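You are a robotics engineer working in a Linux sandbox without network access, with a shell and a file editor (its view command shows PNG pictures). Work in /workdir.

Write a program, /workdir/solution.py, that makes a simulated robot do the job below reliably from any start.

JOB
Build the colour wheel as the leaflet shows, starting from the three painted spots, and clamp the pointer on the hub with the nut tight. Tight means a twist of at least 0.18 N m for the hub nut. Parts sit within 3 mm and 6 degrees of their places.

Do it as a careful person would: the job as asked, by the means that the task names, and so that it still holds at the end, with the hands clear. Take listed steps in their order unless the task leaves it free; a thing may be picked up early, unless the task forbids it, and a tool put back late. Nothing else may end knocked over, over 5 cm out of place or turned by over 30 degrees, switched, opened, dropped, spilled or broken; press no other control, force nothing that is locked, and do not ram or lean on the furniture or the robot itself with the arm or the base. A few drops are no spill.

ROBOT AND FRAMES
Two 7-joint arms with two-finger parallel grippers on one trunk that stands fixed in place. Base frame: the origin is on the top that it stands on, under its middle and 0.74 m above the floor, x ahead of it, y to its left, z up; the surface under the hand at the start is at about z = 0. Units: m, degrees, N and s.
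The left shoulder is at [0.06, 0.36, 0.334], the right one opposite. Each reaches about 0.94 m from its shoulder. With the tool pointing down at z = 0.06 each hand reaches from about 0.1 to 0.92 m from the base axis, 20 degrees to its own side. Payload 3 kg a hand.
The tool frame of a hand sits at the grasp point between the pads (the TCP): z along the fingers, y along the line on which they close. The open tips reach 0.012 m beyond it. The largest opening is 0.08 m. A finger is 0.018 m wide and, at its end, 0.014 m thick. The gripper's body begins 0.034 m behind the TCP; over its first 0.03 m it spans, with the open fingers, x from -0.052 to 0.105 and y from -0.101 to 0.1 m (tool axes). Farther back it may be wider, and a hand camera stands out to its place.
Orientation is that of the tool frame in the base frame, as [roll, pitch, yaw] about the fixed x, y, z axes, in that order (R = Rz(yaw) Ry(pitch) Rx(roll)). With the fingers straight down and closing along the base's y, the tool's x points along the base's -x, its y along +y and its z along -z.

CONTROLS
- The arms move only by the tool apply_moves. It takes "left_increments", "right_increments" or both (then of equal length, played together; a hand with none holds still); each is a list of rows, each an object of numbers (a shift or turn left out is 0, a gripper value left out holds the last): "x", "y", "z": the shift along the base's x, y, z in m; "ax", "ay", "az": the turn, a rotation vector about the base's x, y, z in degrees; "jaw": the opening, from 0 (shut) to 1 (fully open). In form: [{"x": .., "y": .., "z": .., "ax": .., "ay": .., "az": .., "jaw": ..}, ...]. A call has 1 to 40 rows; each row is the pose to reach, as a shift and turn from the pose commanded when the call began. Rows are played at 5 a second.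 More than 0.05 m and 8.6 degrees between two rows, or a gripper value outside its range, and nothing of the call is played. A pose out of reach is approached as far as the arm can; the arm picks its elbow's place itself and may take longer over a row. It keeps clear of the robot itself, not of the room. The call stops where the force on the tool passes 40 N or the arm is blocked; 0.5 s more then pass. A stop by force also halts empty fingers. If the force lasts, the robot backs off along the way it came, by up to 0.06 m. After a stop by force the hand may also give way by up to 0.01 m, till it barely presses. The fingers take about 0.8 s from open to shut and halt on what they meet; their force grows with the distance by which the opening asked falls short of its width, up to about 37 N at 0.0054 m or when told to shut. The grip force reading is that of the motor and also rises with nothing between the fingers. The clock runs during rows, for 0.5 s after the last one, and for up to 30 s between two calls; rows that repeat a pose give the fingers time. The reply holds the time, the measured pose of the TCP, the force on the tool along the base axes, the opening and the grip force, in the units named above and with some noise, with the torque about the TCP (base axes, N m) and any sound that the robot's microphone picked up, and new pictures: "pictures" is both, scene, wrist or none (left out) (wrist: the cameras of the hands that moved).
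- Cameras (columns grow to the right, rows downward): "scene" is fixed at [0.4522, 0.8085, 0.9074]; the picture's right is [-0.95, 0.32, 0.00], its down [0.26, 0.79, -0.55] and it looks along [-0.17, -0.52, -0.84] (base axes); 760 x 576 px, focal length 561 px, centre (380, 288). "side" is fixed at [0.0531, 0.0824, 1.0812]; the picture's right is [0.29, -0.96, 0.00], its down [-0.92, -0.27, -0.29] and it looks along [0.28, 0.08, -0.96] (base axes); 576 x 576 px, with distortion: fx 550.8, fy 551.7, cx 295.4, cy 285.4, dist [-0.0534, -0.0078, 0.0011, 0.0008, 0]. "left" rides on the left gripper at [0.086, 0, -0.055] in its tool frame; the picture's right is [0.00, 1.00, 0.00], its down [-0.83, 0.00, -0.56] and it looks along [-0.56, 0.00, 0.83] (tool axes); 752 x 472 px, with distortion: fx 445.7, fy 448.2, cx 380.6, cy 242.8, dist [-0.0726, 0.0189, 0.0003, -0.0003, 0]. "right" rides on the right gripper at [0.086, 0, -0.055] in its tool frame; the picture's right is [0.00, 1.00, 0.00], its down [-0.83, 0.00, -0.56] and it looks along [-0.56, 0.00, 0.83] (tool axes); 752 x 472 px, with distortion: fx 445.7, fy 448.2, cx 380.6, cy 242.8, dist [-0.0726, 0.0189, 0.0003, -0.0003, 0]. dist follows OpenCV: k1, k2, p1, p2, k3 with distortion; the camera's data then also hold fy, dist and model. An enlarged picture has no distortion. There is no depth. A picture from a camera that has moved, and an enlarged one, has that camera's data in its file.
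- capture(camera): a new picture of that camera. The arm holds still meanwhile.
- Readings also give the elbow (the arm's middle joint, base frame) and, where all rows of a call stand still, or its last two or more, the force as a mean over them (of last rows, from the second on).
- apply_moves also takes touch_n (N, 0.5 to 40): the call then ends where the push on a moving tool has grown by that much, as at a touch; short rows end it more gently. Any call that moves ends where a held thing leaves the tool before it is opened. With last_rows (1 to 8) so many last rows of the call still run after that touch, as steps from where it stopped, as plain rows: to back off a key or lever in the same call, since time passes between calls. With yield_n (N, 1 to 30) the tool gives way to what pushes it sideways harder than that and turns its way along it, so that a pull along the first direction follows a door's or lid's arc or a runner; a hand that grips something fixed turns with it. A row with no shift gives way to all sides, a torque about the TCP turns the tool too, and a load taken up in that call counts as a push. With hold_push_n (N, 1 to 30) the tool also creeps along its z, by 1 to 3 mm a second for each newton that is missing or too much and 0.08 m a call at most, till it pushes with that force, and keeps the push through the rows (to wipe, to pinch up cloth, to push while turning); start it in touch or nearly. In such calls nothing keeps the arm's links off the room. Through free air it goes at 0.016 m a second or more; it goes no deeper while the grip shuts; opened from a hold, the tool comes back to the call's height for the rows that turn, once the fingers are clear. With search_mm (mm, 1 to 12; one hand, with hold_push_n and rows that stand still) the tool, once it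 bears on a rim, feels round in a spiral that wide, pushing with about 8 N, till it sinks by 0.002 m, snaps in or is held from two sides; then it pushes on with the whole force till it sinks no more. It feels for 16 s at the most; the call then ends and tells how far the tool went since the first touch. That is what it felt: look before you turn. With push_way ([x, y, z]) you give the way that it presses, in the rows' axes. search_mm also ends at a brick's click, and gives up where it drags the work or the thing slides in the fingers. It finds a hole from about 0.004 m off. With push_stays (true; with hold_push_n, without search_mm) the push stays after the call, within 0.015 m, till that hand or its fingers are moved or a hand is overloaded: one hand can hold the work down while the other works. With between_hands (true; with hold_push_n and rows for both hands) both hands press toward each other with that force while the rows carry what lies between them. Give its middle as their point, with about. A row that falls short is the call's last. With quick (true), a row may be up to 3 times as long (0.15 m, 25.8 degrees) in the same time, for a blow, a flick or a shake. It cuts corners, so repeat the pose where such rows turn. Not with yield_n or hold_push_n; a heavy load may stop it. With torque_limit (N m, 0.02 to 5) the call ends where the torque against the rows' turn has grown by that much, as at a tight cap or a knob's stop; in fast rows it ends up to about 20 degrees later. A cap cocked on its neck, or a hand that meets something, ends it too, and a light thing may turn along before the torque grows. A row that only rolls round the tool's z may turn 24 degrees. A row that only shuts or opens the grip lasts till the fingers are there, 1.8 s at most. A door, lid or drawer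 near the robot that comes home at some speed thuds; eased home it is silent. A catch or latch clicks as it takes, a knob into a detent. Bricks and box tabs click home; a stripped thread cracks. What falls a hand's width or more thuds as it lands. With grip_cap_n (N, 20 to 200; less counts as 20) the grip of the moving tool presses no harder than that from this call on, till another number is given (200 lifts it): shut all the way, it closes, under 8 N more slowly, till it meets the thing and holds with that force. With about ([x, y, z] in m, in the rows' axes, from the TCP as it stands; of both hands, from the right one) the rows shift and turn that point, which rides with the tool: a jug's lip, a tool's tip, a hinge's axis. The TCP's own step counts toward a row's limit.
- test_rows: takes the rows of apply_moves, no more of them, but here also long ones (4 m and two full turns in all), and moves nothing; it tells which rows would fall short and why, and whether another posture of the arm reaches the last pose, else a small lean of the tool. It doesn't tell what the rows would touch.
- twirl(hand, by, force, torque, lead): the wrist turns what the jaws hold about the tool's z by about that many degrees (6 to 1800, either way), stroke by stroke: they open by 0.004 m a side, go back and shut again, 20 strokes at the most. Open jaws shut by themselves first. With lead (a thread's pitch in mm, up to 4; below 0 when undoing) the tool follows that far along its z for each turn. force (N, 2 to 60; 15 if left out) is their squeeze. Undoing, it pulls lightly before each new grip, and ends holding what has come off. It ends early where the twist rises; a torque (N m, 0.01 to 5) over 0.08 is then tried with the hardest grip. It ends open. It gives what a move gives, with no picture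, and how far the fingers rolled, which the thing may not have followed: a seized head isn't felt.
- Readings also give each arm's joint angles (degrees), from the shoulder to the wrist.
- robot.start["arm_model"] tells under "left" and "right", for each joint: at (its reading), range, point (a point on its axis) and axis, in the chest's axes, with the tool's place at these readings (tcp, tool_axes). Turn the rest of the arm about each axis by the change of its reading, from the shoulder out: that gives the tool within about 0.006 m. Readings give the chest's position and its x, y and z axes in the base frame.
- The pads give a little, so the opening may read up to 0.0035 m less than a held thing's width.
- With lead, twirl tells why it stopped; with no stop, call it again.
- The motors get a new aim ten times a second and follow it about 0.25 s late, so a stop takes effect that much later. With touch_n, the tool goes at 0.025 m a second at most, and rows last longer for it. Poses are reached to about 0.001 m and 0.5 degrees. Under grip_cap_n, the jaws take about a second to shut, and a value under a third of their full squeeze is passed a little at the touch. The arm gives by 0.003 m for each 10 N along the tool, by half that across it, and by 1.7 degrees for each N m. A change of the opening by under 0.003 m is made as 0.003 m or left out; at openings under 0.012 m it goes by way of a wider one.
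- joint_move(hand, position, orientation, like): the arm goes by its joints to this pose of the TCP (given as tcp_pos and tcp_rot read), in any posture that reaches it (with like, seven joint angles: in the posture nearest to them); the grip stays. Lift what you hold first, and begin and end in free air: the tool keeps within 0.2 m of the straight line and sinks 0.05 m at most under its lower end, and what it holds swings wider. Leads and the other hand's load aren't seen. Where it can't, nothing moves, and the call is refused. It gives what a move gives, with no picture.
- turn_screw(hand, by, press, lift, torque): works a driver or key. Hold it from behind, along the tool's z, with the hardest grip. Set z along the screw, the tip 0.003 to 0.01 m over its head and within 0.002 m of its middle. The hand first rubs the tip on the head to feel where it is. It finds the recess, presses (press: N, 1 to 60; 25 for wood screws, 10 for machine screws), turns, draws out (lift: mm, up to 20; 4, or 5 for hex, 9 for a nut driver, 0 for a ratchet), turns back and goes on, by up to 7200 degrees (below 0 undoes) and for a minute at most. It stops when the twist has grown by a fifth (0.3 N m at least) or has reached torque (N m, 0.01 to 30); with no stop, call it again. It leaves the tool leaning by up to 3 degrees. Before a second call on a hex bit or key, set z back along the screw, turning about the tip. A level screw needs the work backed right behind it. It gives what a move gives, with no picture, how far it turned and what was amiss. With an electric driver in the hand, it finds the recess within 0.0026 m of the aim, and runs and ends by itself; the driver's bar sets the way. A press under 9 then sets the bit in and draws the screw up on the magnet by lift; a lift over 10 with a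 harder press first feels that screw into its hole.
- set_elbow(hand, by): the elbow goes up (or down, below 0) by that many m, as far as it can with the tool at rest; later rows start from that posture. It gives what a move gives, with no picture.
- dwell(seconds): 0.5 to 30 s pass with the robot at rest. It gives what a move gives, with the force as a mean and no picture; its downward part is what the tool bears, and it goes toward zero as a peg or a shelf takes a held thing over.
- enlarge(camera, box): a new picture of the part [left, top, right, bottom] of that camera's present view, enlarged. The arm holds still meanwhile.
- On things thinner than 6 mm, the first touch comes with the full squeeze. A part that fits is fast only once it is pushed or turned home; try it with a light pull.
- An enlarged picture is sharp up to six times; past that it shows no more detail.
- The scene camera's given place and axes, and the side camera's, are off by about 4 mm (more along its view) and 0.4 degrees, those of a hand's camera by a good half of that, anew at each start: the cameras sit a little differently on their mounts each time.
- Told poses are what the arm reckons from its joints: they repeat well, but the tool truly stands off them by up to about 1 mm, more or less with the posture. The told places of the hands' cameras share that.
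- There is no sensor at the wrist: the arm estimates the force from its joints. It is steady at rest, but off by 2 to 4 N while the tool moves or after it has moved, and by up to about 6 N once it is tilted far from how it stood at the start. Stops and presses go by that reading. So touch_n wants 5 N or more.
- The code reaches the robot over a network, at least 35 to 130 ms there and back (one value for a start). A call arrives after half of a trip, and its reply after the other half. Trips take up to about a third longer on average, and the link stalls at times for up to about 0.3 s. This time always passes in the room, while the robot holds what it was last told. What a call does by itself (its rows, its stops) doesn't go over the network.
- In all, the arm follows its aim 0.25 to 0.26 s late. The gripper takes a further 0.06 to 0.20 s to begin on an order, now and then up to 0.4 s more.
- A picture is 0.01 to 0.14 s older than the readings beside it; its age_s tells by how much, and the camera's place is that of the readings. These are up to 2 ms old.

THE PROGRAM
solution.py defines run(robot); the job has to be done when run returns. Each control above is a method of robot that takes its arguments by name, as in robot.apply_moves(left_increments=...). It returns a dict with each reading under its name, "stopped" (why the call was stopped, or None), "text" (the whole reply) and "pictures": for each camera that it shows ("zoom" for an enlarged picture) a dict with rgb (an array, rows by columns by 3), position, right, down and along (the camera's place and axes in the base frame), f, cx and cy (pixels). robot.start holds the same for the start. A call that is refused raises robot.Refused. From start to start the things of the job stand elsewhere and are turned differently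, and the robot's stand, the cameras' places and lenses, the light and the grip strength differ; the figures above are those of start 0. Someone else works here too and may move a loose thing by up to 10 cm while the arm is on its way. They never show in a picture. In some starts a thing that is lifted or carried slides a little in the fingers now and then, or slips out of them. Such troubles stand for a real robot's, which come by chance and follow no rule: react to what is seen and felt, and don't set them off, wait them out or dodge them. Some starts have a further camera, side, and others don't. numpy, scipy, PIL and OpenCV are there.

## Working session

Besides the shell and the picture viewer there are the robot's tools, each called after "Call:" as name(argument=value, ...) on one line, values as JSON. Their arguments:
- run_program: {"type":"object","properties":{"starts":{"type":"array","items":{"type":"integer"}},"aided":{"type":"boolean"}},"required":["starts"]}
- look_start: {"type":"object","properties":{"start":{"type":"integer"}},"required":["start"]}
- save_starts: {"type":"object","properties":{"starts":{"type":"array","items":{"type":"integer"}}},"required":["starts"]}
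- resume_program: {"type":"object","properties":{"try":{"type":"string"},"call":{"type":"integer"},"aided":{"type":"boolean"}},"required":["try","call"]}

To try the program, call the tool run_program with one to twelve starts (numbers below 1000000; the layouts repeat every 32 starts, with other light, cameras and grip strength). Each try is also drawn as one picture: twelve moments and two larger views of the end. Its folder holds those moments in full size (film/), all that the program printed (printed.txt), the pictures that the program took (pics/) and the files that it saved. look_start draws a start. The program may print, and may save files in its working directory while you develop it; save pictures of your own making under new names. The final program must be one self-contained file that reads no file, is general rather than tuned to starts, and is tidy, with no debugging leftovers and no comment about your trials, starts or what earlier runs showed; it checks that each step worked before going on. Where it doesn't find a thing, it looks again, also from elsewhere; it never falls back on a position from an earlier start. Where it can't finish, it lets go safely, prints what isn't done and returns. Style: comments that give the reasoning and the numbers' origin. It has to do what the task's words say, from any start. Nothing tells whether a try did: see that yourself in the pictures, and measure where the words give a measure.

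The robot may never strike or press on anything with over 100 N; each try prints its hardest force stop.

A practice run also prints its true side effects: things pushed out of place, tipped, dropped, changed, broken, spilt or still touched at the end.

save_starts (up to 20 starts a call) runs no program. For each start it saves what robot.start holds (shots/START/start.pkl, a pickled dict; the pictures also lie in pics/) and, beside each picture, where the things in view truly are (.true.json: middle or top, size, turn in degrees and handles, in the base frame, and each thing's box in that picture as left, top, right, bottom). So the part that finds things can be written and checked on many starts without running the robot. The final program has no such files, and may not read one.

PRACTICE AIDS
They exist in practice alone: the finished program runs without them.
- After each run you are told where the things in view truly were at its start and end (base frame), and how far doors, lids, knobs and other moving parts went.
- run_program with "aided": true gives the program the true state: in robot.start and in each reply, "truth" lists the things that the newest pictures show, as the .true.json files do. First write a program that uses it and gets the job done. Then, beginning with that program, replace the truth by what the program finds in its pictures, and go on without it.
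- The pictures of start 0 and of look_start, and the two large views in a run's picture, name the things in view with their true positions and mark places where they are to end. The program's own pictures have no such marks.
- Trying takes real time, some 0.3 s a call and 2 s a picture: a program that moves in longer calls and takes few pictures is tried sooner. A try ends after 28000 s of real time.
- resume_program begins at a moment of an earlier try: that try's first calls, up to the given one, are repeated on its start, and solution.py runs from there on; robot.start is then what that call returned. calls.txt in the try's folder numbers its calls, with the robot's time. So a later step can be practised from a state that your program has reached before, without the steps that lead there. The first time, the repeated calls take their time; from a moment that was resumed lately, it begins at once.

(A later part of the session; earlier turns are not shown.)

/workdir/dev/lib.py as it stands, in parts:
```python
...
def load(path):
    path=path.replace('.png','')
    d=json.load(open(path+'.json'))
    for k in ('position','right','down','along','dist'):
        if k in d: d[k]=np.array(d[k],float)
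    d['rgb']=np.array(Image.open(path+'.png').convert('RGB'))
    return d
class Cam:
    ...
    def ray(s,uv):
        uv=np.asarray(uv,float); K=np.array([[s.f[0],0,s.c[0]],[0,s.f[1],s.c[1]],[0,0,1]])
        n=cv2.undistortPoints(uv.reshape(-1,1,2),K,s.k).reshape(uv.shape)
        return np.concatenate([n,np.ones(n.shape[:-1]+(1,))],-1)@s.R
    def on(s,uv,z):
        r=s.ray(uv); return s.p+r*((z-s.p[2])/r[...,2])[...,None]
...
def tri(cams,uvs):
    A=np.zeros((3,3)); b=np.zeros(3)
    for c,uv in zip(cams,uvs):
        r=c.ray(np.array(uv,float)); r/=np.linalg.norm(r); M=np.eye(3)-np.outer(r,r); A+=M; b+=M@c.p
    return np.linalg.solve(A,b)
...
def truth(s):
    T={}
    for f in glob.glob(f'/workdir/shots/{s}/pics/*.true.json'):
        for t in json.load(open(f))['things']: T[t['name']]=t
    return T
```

View /workdir/start0/pics/000_scene.png

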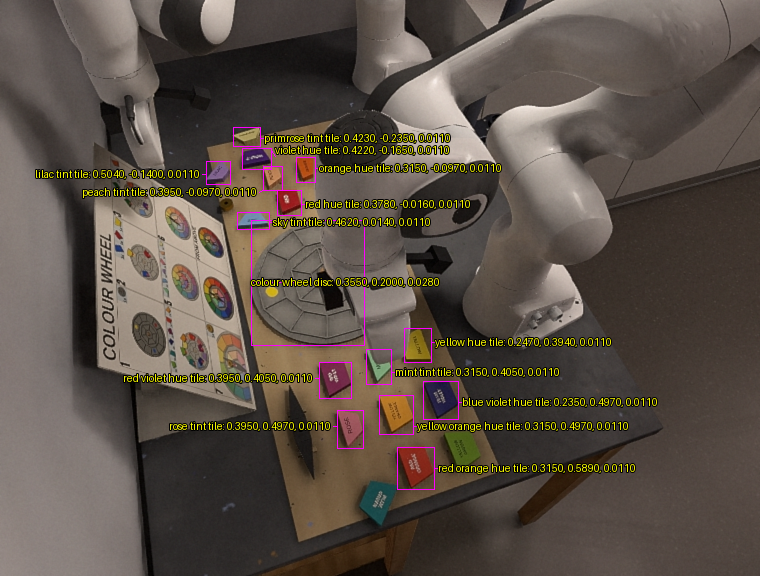

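```bash
cd /workdir && ls runs/*/pics | head -150; cat runs/005_start0/calls.txt | head -40; python3 -c "
import pickle
d=pickle.load(open('shots/0/start.pkl','rb'))
print(d.keys()); print(d['arm_model']['left']); print({k:(v if k!='rgb' else v.shape) for k,v in d['pictures']['left'].items()})"
```

```text
runs/002_start1/pics:
000_left.json
000_left.png
000_right.json
000_right.png
000_scene.json
000_scene.png
000_side.json
000_side.png

runs/004_start0/pics:
000_left.json
000_left.png
000_right.json
000_right.png
000_scene.json
000_scene.png
000_side.json
000_side.png
002_left.json
002_left.png
002_scene.json
002_scene.png
003_zoom.json
003_zoom.png
004_zoom.json
004_zoom.png
005_zoom.json
005_zoom.png
006_zoom.json
006_zoom.png
007_left.json
007_left.png
008_left.json
008_left.png
009_zoom.json
009_zoom.png
012_left.json
012_left.png
014_right.json
014_right.png

runs/005_start0/pics:
000_left.json
000_left.png
000_right.json
000_right.png
000_scene.json
000_scene.png
000_side.json
000_side.png
002_left.json
002_left.png
004_zoom.json
004_zoom.png
005_left.json
005_left.png
006_left.json
006_left.png
008_left.json
008_left.png
009_left.json
009_left.png
011_zoom.json
011_zoom.png
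012_left.json
012_left.png
013_left.json
013_left.png
015_left.json
015_left.png
016_zoom.json
016_zoom.png
017_left.json
017_left.png
019_left.json
019_left.png
020_zoom.json
020_zoom.png
023_left.json
023_left.png
024_zoom.json
024_zoom.png
025_zoom.json
025_zoom.png
028_left.json
028_left.png
031_left.json
031_left.png
032_left.json
032_left.png
035_right.json
035_right.png
037_zoom.json
037_zoom.png
038_right.json
038_right.png
039_right.json
039_right.png
041_right.json
041_right.png
041_scene.json
041_scene.png

runs/006_start0/pics:
000_left.json
000_left.png
000_right.json
000_right.png
000_scene.json
000_scene.png
000_side.json
000_side.png
002_right.json
002_right.png
005_right.json
005_right.png
008_right.json
008_right.png

runs/007_start0/pics:
000_left.json
000_left.png
000_right.json
000_right.png
000_scene.json
000_scene.png
000_side.json
000_side.png
004_zoom.json
004_zoom.png
006_zoom.json
006_zoom.png
014_left.json
014_left.png
018_left.json
018_left.png
021_left.json
021_left.png
022_left.json
022_left.png
023_left.json
023_left.png
024_left.json
024_left.png
026_left.json
026_left.png
027_left.json
027_left.png
028_left.json
1 2.8 s apply_moves
2 5.5 s apply_moves
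3 5.6 s enlarge
4 8.4 s apply_moves
5 11.2 s apply_moves
6 13.9 s apply_moves
7 16.7 s apply_moves
8 16.8 s enlarge
9 19.6 s apply_moves
10 22.4 s apply_moves
11 25.1 s apply_moves
12 25.2 s enlarge
13 28.8 s apply_moves
14 32.4 s apply_moves
15 32.6 s enlarge
16 34.2 s apply_moves
17 35.0 s apply_moves
18 35.0 s enlarge
19 35.1 s enlarge
20 36.5 s apply_moves
21 38.1 s apply_moves
22 39.3 s apply_moves
23 42.5 s apply_moves
24 44.2 s apply_moves
25 47.8 s apply_moves
26 51.0 s apply_moves
27 53.8 s apply_moves
28 53.9 s enlarge
29 57.5 s apply_moves
30 59.5 s apply_moves
31 61.4 s apply_moves
32 61.5 s test_rows
dict_keys(['stopped', 'text', 'clock', 'left_tcp_pos', 'left_tcp_rot', 'left_contact_force', 'left_ft_torque', 'left_opening', 'left_grip_force', 'left_joint angles', 'left_elbow', 'right_tcp_pos', 'right_tcp_rot', 'right_contact_force', 'right_ft_torque', 'right_opening', 'right_grip_force', 'right_joint angles', 'right_elbow', 'chest position', 'chest axes', 'pictures', 'arm_model'])
{'at': [4.45, -45.68, -22.01, 162.54, -17.74, 62.23, -2.88], 'range': [[-164.0, 164.0], [-99.0, 99.0], [-164.0, 164.0], [6.0, 174.0], [-164.0, 164.0], [-33.0, 179.0], [-209.0, 119.0]], 'point': [[0.06, 0.36, 0.0], [0.06, 0.36, 0.0], [-0.1654, 0.3775, 0.2208], [-0.1097, 0.4042, 0.2755], [0.2648, 0.448, 0.1655], [0.2648, 0.448, 0.1655], [0.3525, 0.4524, 0.0584]], 'axis': [[0.0, 0.0, -1.0], [0.0776, 0.997, 0.0], [0.7133, -0.0555, -0.6987], [-0.1891, 0.9446, -0.2681], [-0.8829, -0.0441, 0.4674], [-0.0492, 0.9988, 0.0013], [0.0018, -0.0012, 1.0]], 'slides': [False, False, False, False, False, False, False], 'tcp': [0.3523, 0.4525, -0.0416], 'tool_axes': [[-1.0, 0.0011, 0.0018], [0.0011, 1.0, 0.0012], [-0.0018, 0.0012, -1.0]]}
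{'position': array([0.2671, 0.4521, 0.347 ]), 'right': array([2.1e-03, 1.0e+00, 9.0e-04]), 'down': array([ 0.8269, -0.0022,  0.5623]), 'along': array([ 5.623e-01, -4.000e-04, -8.270e-01]), 'f': 445.7, 'cx': 380.6, 'cy': 242.8, 'fy': 448.2, 'dist': array([-0.0726,  0.0189,  0.0003, -0.0003,  0.    ]), 'model': 'radial', 'age_s': 0.09, 'rgb': (472, 752, 3)}
```

View /workdir/view/a.png

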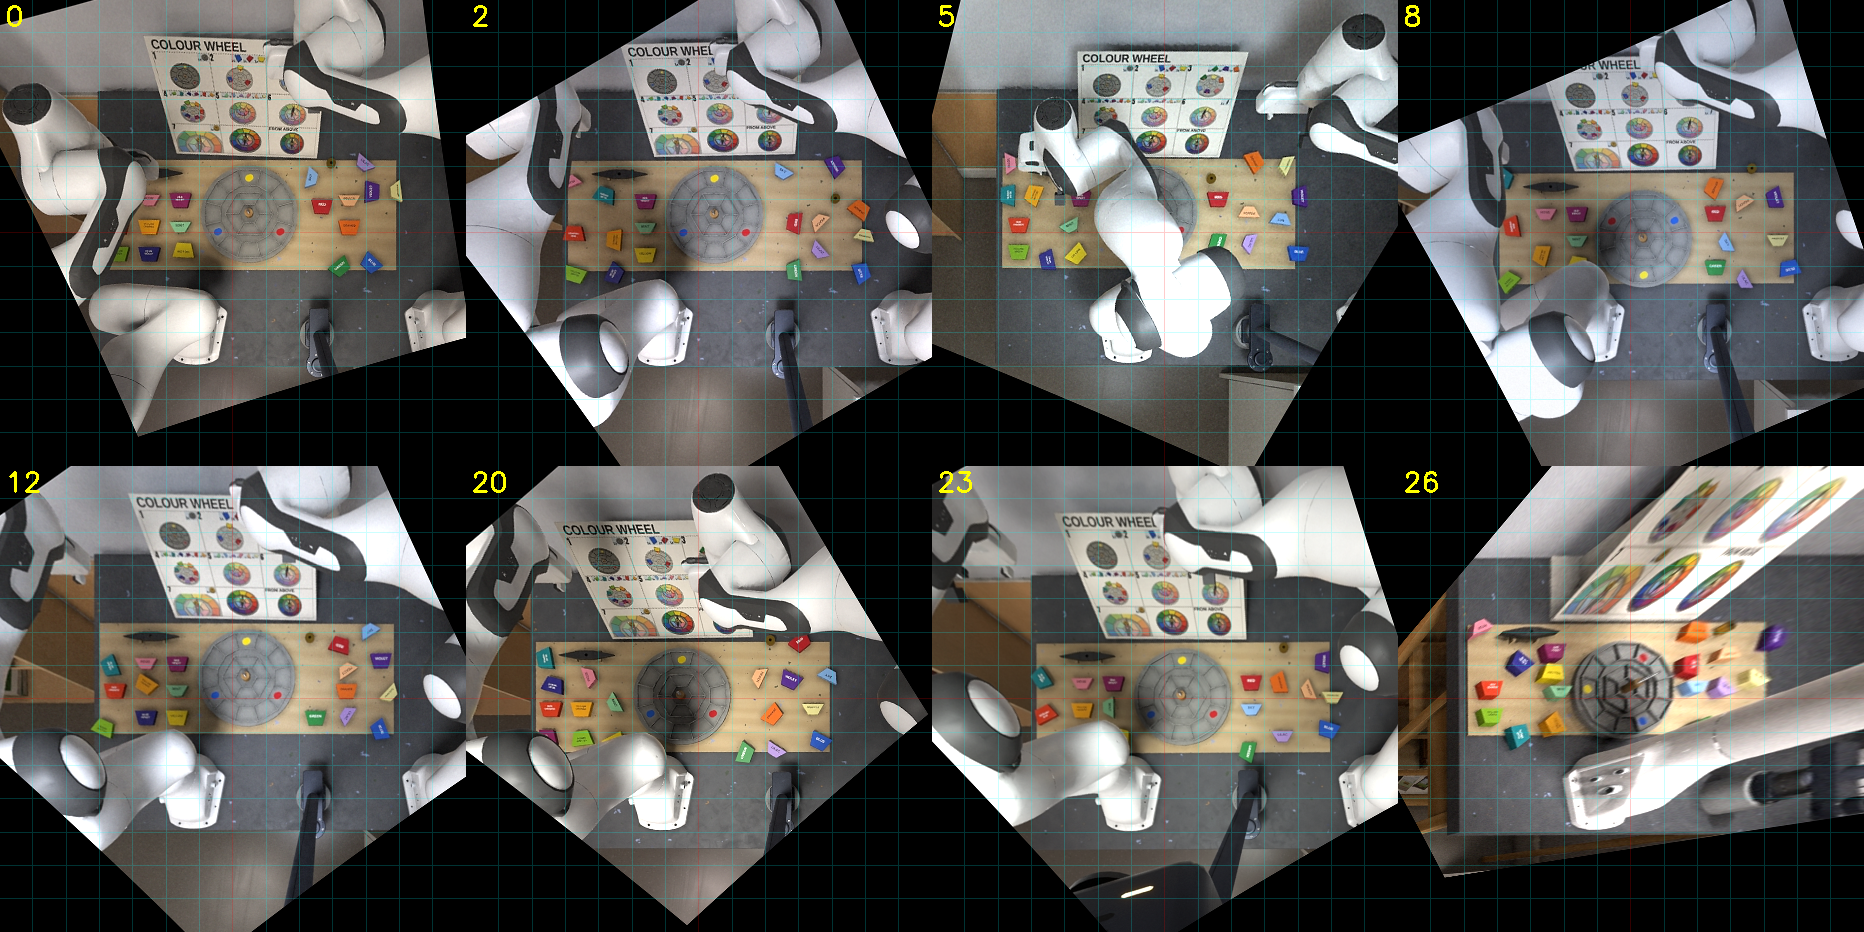

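```bash
cd /workdir && cat dev/tile.py; python3 dev/tile.py view/a.png 3 0.85 runs/005_start0/pics/{002_left,012_left,019_left,023_left,028_left,031_left,035_right,038_right,041_right}.png
```

```text
import sys, numpy as np, cv2
# usage: tile.py out cols scale files...
out, cols, sc = sys.argv[1], int(sys.argv[2]), float(sys.argv[3])
ims=[cv2.imread(f) for f in sys.argv[4:]]
ims=[cv2.resize(i,None,fx=sc,fy=sc,interpolation=cv2.INTER_AREA if sc<1 else cv2.INTER_CUBIC) for i in ims]
h=max(i.shape[0] for i in ims); w=max(i.shape[1] for i in ims)
rows=(len(ims)+cols-1)//cols
M=np.zeros((rows*h,cols*w,3),np.uint8)
for k,i in enumerate(ims):
    M[k//cols*h:k//cols*h+i.shape[0],k%cols*w:k%cols*w+i.shape[1]]=i
    cv2.putText(M,sys.argv[4+k].split('/')[-1][:-4],(k%cols*w+3,k//cols*h+14),0,0.5,(0,255,255),1)
cv2.imwrite(out,M)
```

View /workdir/view/a.png

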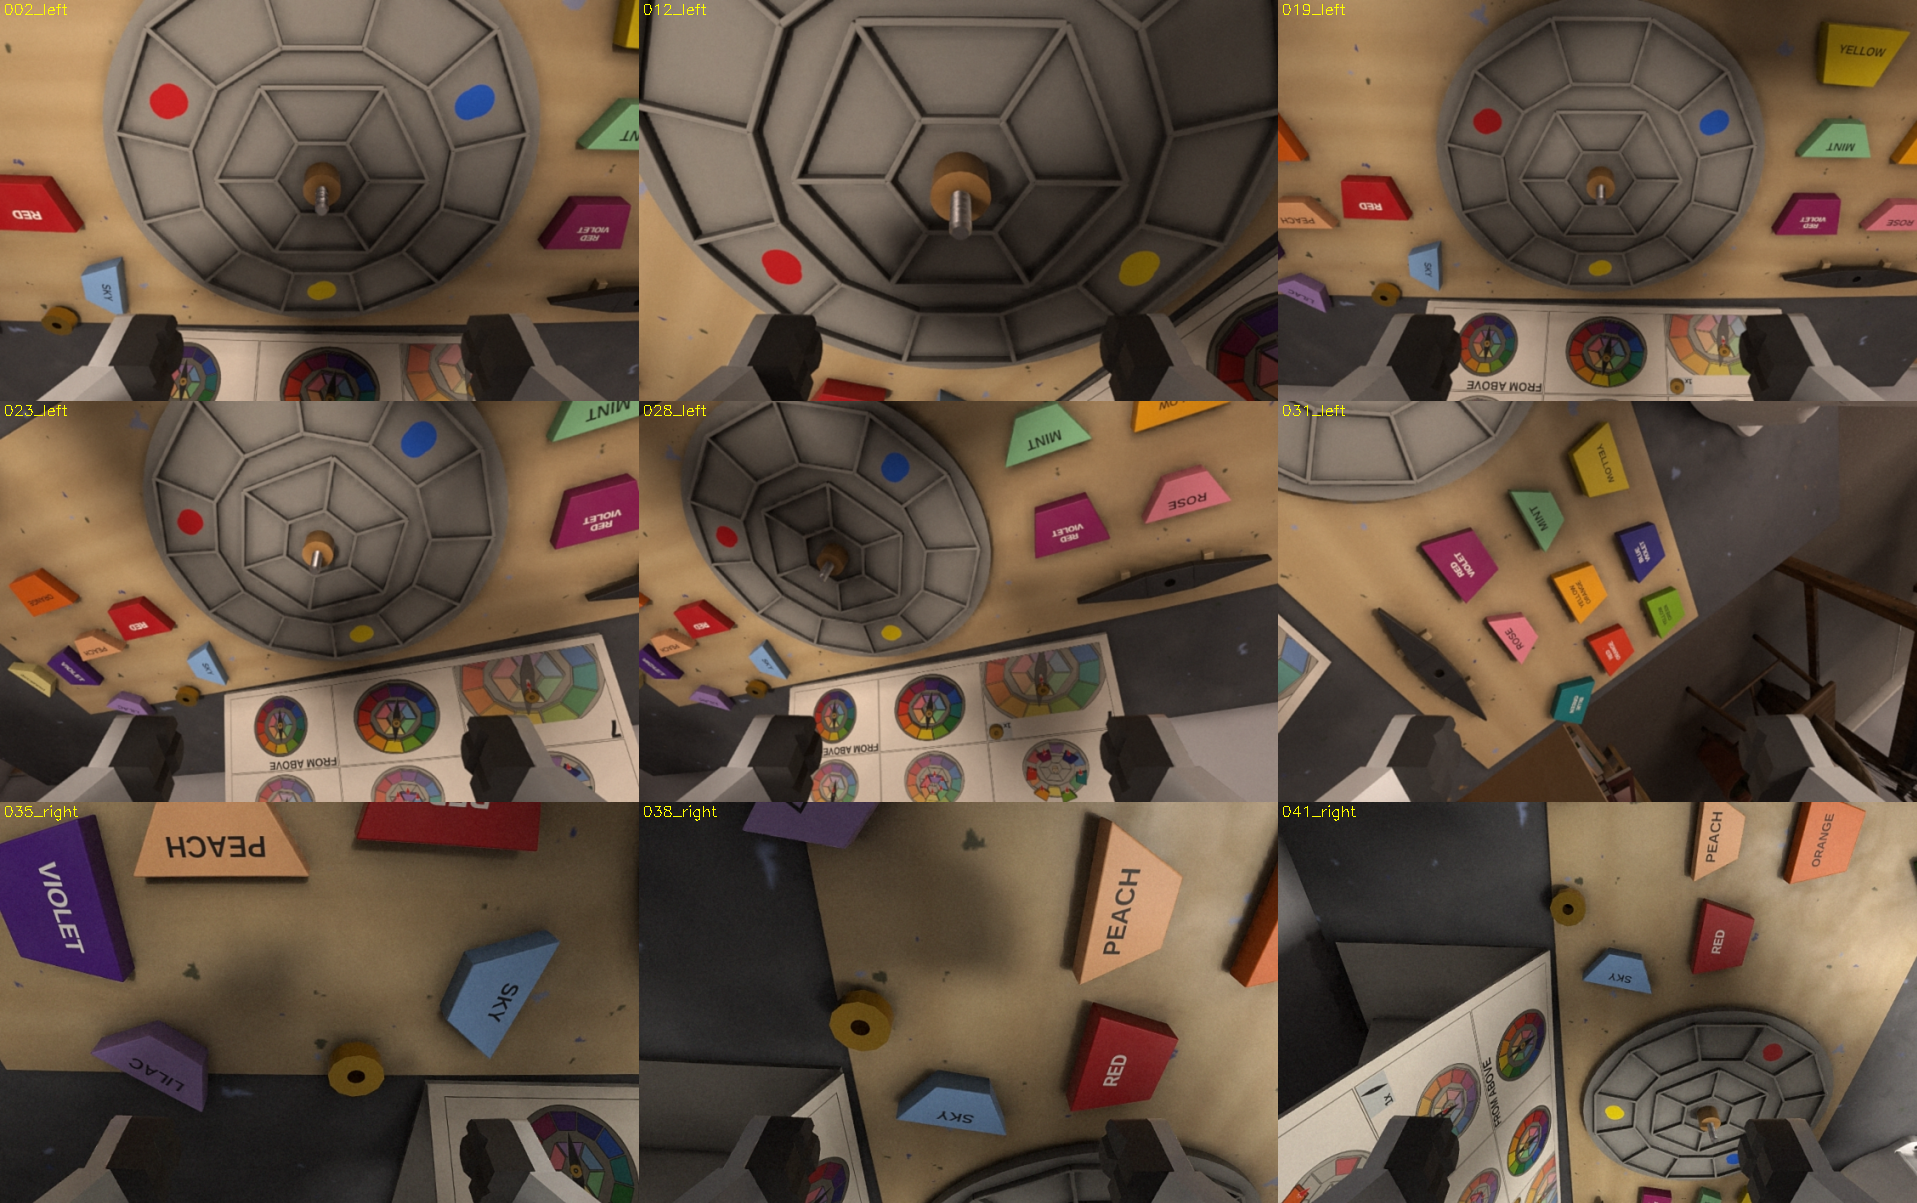

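```bash
cd /workdir && cat > dev/t9.py <<'E'
from lib import *
np.set_printoptions(precision=2,suppress=True,linewidth=200)
for s in range(32):
    d=pickle.load(open(f'shots/{s}/start.pkl','rb')); T=truth(s)
    P=d['pictures']
    D=[t for n,t in T.items() if 'disc' in n][0]
    key=[k for k in D if k in('middle','top','pos')][0]
    aw=[]
    for n,t in T.items():
        if 'tile' in n:
            p=np.array(t[key][:2])
            for b in ((0.06,0.36),(0.06,-0.36)):
                v=p-b; r=np.linalg.norm(v)
                if r<0.2:
                    a=np.degrees(np.arctan2(v[1],v[0])); yaw=[t[k] for k in t if 'turn' in k or 'yaw' in k][0]
                    aw.append(f"{n.split()[0]}:{r:.3f}@{a:.0f} n{(yaw+90-a+180)%360-180:.0f}")
    print(s,'L',np.array(d['left_tcp_pos']),'R',np.array(d['right_tcp_pos']),'sc',P['scene']['position'],'sd',P['side']['position'] if 'side' in P else None,np.array(D[key][:2]),aw)
print(D)
E
python3 dev/t9.py
```

```text
Traceback (most recent call last):
  File "/workdir/dev/t9.py", line 7, in <module>
    key=[k for k in D if k in('middle','top','pos')][0]
        ~~~~~~~~~~~~~~~~~~~~~~~~~~~~~~~~~~~~~~~~~~~~^^^
IndexError: list index out of range
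```

```bash
cd /workdir && head -c 900 shots/0/pics/000_scene.true.json; ls shots/0/pics
```

```text
{"time_s": 0.0, "things": [{"name": "colour wheel disc", "centre": [0.355, 0.2, 0.028], "size": [0.288, 0.288, 0.048], "yaw": -90.0, "tilt": 0, "foot_top_z": [0.004, 0.052], "box": [251, 220, 364, 345]}, {"name": "primrose tint tile", "centre": [0.423, -0.235, 0.011], "size": [0.065, 0.031, 0.013], "yaw": -173.0, "tilt": 0, "foot_top_z": [0.004, 0.017], "box": [233, 127, 260, 146]}, {"name": "peach tint tile", "centre": [0.395, -0.097, 0.011], "size": [0.065, 0.031, 0.013], "yaw": -90.0, "tilt": 0, "foot_top_z": [0.004, 0.017], "box": [263, 166, 282, 190]}, {"name": "rose tint tile", "centre": [0.395, 0.497, 0.011], "size": [0.065, 0.031, 0.013], "yaw": -90.0, "tilt": 0, "foot_top_z": [0.004, 0.017], "box": [337, 410, 363, 448]}, {"name": "lilac tint tile", "centre": [0.504, -0.14, 0.011], "size": [0.065, 0.031, 0.013], "yaw": -131.0, "tilt": 0, "foot_top_z": [0.004, 0.017], "box": [206,000_left.json
000_left.png
000_left.true.json
000_right.json
000_right.png
000_right.true.json
000_scene.json
000_scene.png
000_scene.true.json
000_side.json
000_side.png
000_side.true.json
```

```bash
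cd /workdir && sed -i "s/key=\[k for k in D if k in('middle','top','pos')\]\[0\]/key='centre'/" dev/t9.py && python3 dev/t9.py
```

```text
0 L [0.35 0.45 0.29] R [0.58 0.03 0.27] sc [0.45 0.81 0.91] sd [0.05 0.08 1.08] [0.35 0.2 ] ['yellow:0.190@10 n167']
1 L [0.07 0.78 0.28] R [0.48 0.08 0.25] sc [0.27 1.1  1.25] sd [-0.18  0.52  1.43] [0.35 0.3 ] ['yellow:0.186@50 n35']
2 L [0.44 0.49 0.35] R [0.62 0.06 0.24] sc [0.07 0.8  0.9 ] sd [0.08 0.06 1.11] [0.35 0.2 ] ['yellow:0.181@14 n-14', 'blue:0.182@48 n14', 'blue:0.175@45 n65']
3 L [0.36 0.56 0.29] R [0.49 0.   0.3 ] sc [ 0.33 -0.54  0.84] sd [-0.05  0.03  1.1 ] [0.35 0.19] ['yellow:0.128@17 n170', 'blue:0.200@43 n83', 'blue:0.174@44 n5']
4 L [0.37 0.56 0.25] R [0.55 0.09 0.32] sc [ 0.52 -0.43  0.82] sd [-0.13  0.51  1.43] [0.3  0.25] ['yellow:0.157@37 n-37']
5 L [0.39 0.55 0.25] R [0.49 0.01 0.34] sc [-0.08  0.92  0.82] sd [-0.07  0.48  1.44] [0.35 0.3 ] []
6 L [0.47 0.51 0.28] R [0.56 0.06 0.35] sc [ 0.02 -0.19  0.96] sd [0.17 0.68 1.44] [0.35 0.3 ] []
7 L [0.46 0.49 0.26] R [0.55 0.06 0.33] sc [0.13 1.05 0.75] sd [0.04 0.03 1.09] [0.34 0.3 ] ['yellow:0.192@51 n-119']
8 L [0.36 0.53 0.33] R [0.57 0.07 0.29] sc [0.12 1.31 0.88] sd [0.02 0.07 1.12] [0.27 0.21] ['yellow:0.143@16 n155', 'blue:0.155@62 n162', 'blue:0.184@48 n143']
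9 L [0.4  0.56 0.33] R [0.48 0.09 0.35] sc [0.03 0.88 0.9 ] sd [-0.02  0.01  1.09] [0.35 0.25] []
10 L [0.39 0.55 0.27] R [0.56 0.07 0.32] sc [ 0.53 -0.62  0.65] sd [ 0.07 -0.01  1.12] [0.35 0.2 ] ['yellow:0.181@14 n-14', 'blue:0.167@42 n-117']
11 L [0.45 0.49 0.25] R [0.56 0.08 0.35] sc [ 0.47 -0.62  0.69] sd [0.03 0.03 1.11] [0.35 0.2 ] ['yellow:0.181@14 n-14']
12 L [0.45 0.51 0.35] R [0.56 0.04 0.32] sc [0.   0.76 0.9 ] sd [ 0.01 -0.03  1.07] [0.35 0.2 ] ['yellow:0.181@14 n-14']
13 L [0.37 0.44 0.26] R [0.62 0.04 0.28] sc [ 0.33 -0.62  0.72] sd [-0.07  1.    0.57] [0.35 0.2 ] ['primrose:0.192@40 n83', 'yellow:0.181@14 n-14']
14 L [0.36 0.47 0.3 ] R [0.55 0.11 0.34] sc [ 0.45 -0.54  0.84] sd [0.06 0.29 1.16] [0.35 0.2 ] ['yellow:0.191@16 n34', 'blue:0.198@48 n-80']
15 L [0.45 0.51 0.35] R [0.56 0.03 0.28] sc [-0.13 -0.29  0.95] sd [0.02 0.52 1.46] [0.35 0.2 ] ['yellow:0.154@11 n79']
16 L [0.34 0.52 0.33] R [0.55 0.11 0.32] sc [0.62 0.9  0.84] sd [0.09 0.3  1.1 ] [0.35 0.29] ['yellow:0.191@49 n-141']
17 L [0.34 0.5  0.28] R [0.48 0.03 0.27] sc [ 0.45 -0.59  0.78] sd [-0.08 -0.01  1.1 ] [0.35 0.2 ] ['yellow:0.152@11 n-97', 'blue:0.168@43 n128', 'blue:0.184@37 n-171']
18 L [0.38 0.53 0.26] R [0.6  0.01 0.34] sc [ 0.43 -0.51  0.85] sd [0.01 0.04 1.1 ] [0.35 0.2 ] ['yellow:0.181@14 n-14']
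19 L [0.34 0.43 0.34] R [0.56 0.04 0.34] sc [0.02 0.93 0.86] sd [0.55 0.46 1.46] [0.33 0.28] []
20 L [0.45 0.5  0.33] R [0.48 0.09 0.24] sc [0.18 0.98 0.86] sd [ 0.01 -0.04  1.08] [0.3 0.3] ['yellow:0.175@52 n-24']
21 L [0.43 0.52 0.34] R [0.56 0.11 0.3 ] sc [0.09 0.79 0.96] sd [-0.21  1.38  0.63] [0.34 0.25] ['yellow:0.177@36 n-85']
22 L [0.35 0.51 0.3 ] R [0.56 0.06 0.35] sc [ 0.48 -0.53  0.79] sd [-0.11  0.32  1.49] [0.35 0.25] ['yellow:0.171@24 n62']
23 L [0.45 0.53 0.34] R [0.53 0.07 0.26] sc [0.06 0.76 0.93] sd [-0.06 -0.06  1.06] [0.3 0.2] ['yellow:0.124@9 n80', 'blue:0.185@48 n-48', 'blue:0.193@42 n-60']
24 L [0.32 0.44 0.31] R [0.55 0.11 0.33] sc [-0.14 -0.19  0.98] sd [-0.13  0.53  1.4 ] [0.35 0.2 ] ['yellow:0.181@14 n-14']
25 L [0.4  0.46 0.28] R [0.54 0.02 0.3 ] sc [ 0.44 -0.58  0.75] sd [-0.06  0.45  1.41] [0.35 0.2 ] ['yellow:0.123@9 n-99', 'red:0.157@38 n-113', 'blue:0.196@52 n102']
26 L [0.39 0.42 0.28] R [0.56 0.06 0.35] sc [-0.05  0.92  0.91] sd [-0.28  1.49  0.51] [0.31 0.3 ] []
27 L [0.43 0.49 0.35] R [0.55 0.03 0.24] sc [ 0.35 -0.63  0.75] sd [-0.11  0.52  1.44] [0.34 0.18] ['yellow:0.147@2 n-87', 'blue:0.196@38 n-49']
28 L [0.38 0.53 0.29] R [0.52 0.1  0.34] sc [0.09 0.86 0.84] sd [0.08 0.18 1.13] [0.34 0.19] ['yellow:0.163@7 n-131', 'blue:0.187@40 n-38', 'blue:0.179@39 n179']
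29 L [0.37 0.52 0.27] R [0.58 0.05 0.26] sc [ 0.41 -0.58  0.75] sd [-0.07  0.49  1.41] [0.35 0.2 ] ['mint:0.184@15 n-90', 'yellow:0.170@45 n-99']
30 L [0.42 0.43 0.35] R [0.58 0.05 0.32] sc [0.15 1.2  1.01] sd [0.04 0.07 1.1 ] [0.35 0.2 ] ['yellow:0.176@15 n-15']
31 L [0.41 0.52 0.32] R [0.61 0.02 0.33] sc [0.2  1.07 0.8 ] sd [-0.15  0.37  1.45] [0.35 0.3 ] ['yellow:0.176@46 n54']
{'name': 'colour wheel disc', 'centre': [0.355, 0.3, 0.028], 'size': [0.288, 0.288, 0.048], 'yaw': -90.0, 'tilt': 0, 'foot_top_z': [0.004, 0.052], 'box': [-11, -10, 286, 179]}
```

```bash
cd /workdir && python3 dev/tile.py view/a.png 3 0.8 shots/{13,21,26}/pics/000_side.png shots/{10,8,15}/pics/000_scene.png
```

```text
(no output)
```

View /workdir/view/a.png

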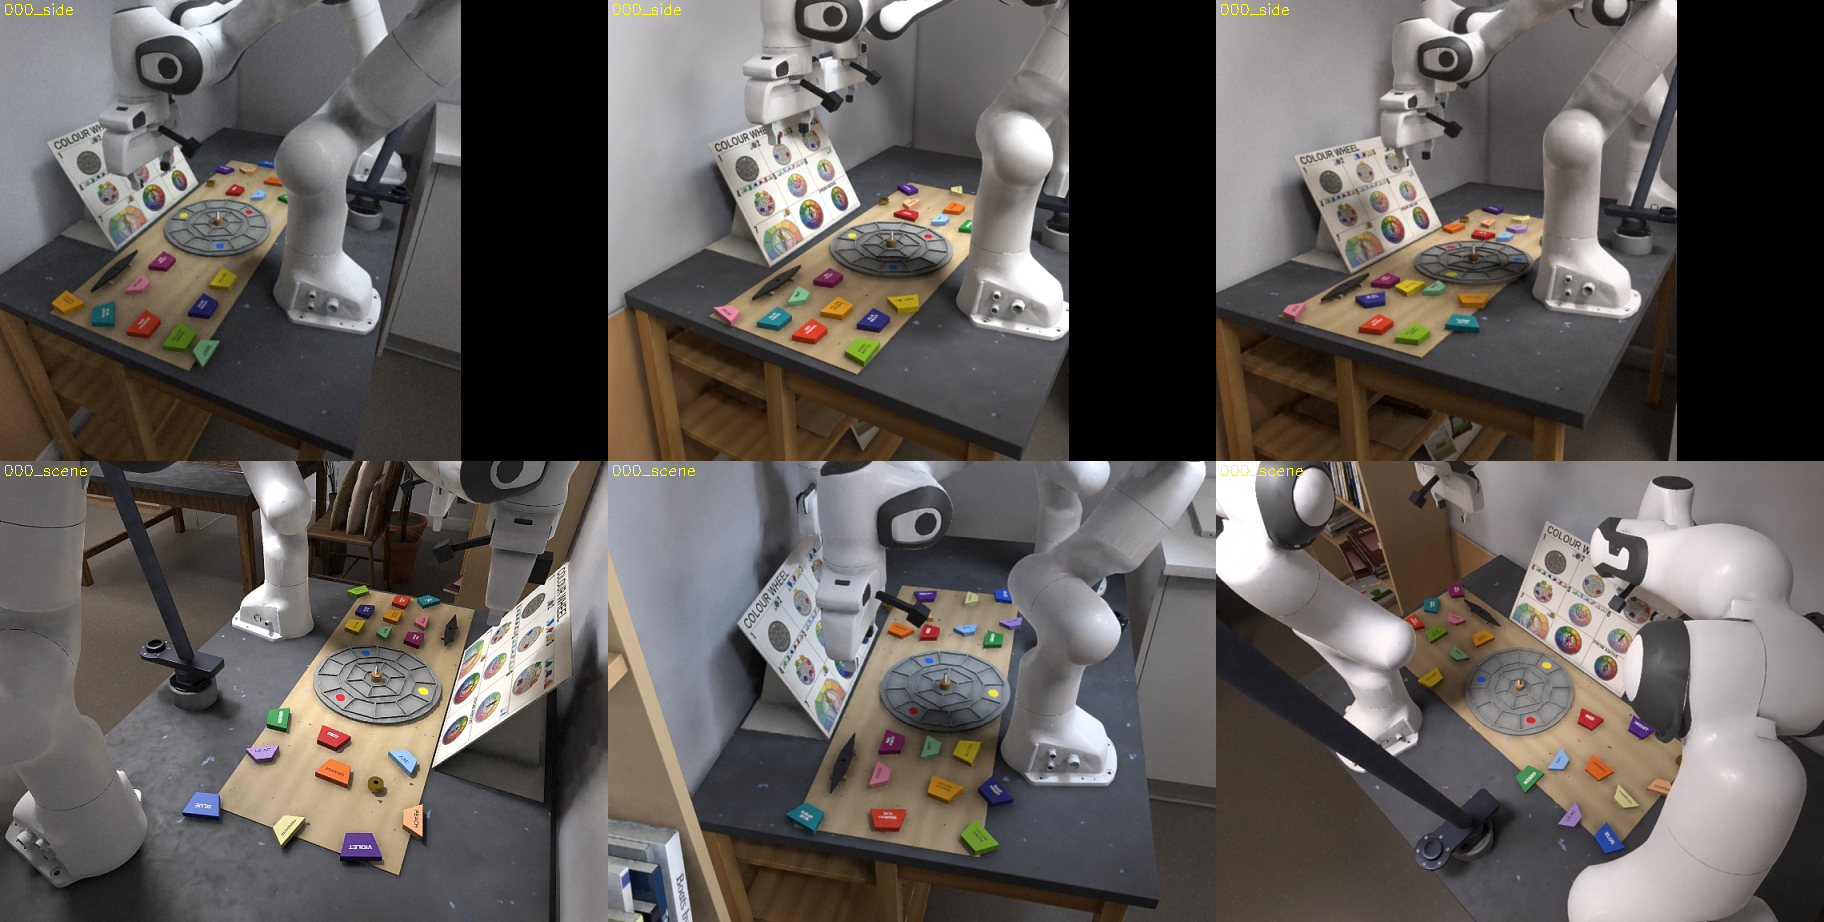

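```bash
cd /workdir && cat > dev/t10.py <<'E'
from lib import *
np.set_printoptions(precision=3,suppress=True,linewidth=200)
# bookshelf / mast measurements from fixed cameras (pixels read off the montage, scale 0.8)
def cam(s,n): return Cam(load(f'shots/{s}/pics/000_{n}'))
c8=cam(8,'scene'); c15=cam(15,'scene'); c10=cam(10,'scene'); c26=cam(26,'side'); c21=cam(21,'side')
def px(x,y,col,row): return np.array([(x-608*col)/.8,(y-461*row)/.8])
def plane(c,a,b):
    n=np.cross(c.ray(a),c.ray(b)); n/=np.linalg.norm(n); return n,n@c.p
# shelf front edge of the near side panel
n1,d1=plane(c8,px(612,575,1,1),px(745,920,1,1)); n2,d2=plane(c15,px(1345,465,2,1),px(1400,610,2,1))
print(n1,d1,n2,d2)
for z in (0,0.3,0.6):
    # start 8 layout is shifted by -0.05 in x against start 15
    A=np.array([n1[:2],n2[:2]]); print(z,np.linalg.solve(A,[d1-n1[2]*z+n1[0]*0.05,d2-n2[2]*z]))
# mast
n1,d1=plane(c10,px(183,655,0,1),px(120,462,0,1)); n2,d2=plane(c15,px(1460,815,2,1),px(1217,612,2,1))
for z in (0.1,0.3,0.6,0.9):
    A=np.array([n1[:2],n2[:2]]); print('mast',z,np.linalg.solve(A,[d1-n1[2]*z,d2-n2[2]*z]))
print('bracket',tri([c10,c15],[px(218,664,0,1),px(1490,800,2,1)]),tri([c10,c15],[px(152,650,0,1),px(1432,852,2,1)]))
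print('wall corner',c21.on(px(893,146,1,0),0),c26.on(px(1487,183,2,0),0))
E
python3 dev/t10.py
```

```text
[ 0.752  0.657 -0.047] 0.9038090474521835 [-0.925  0.377 -0.053] -0.0334420277773125
0 [0.423 0.948]
0.3 [0.418 0.976]
0.6 [0.412 1.004]
mast 0.1 [ 0.005 -0.016]
mast 0.3 [-0.036 -0.002]
mast 0.6 [-0.098  0.018]
mast 0.9 [-0.16   0.039]
bracket [ 0.067 -0.001  0.109] [-0.084 -0.006  0.111]
wall corner [ 0.717 -0.524 -0.   ] [ 0.668 -0.524  0.   ]
```

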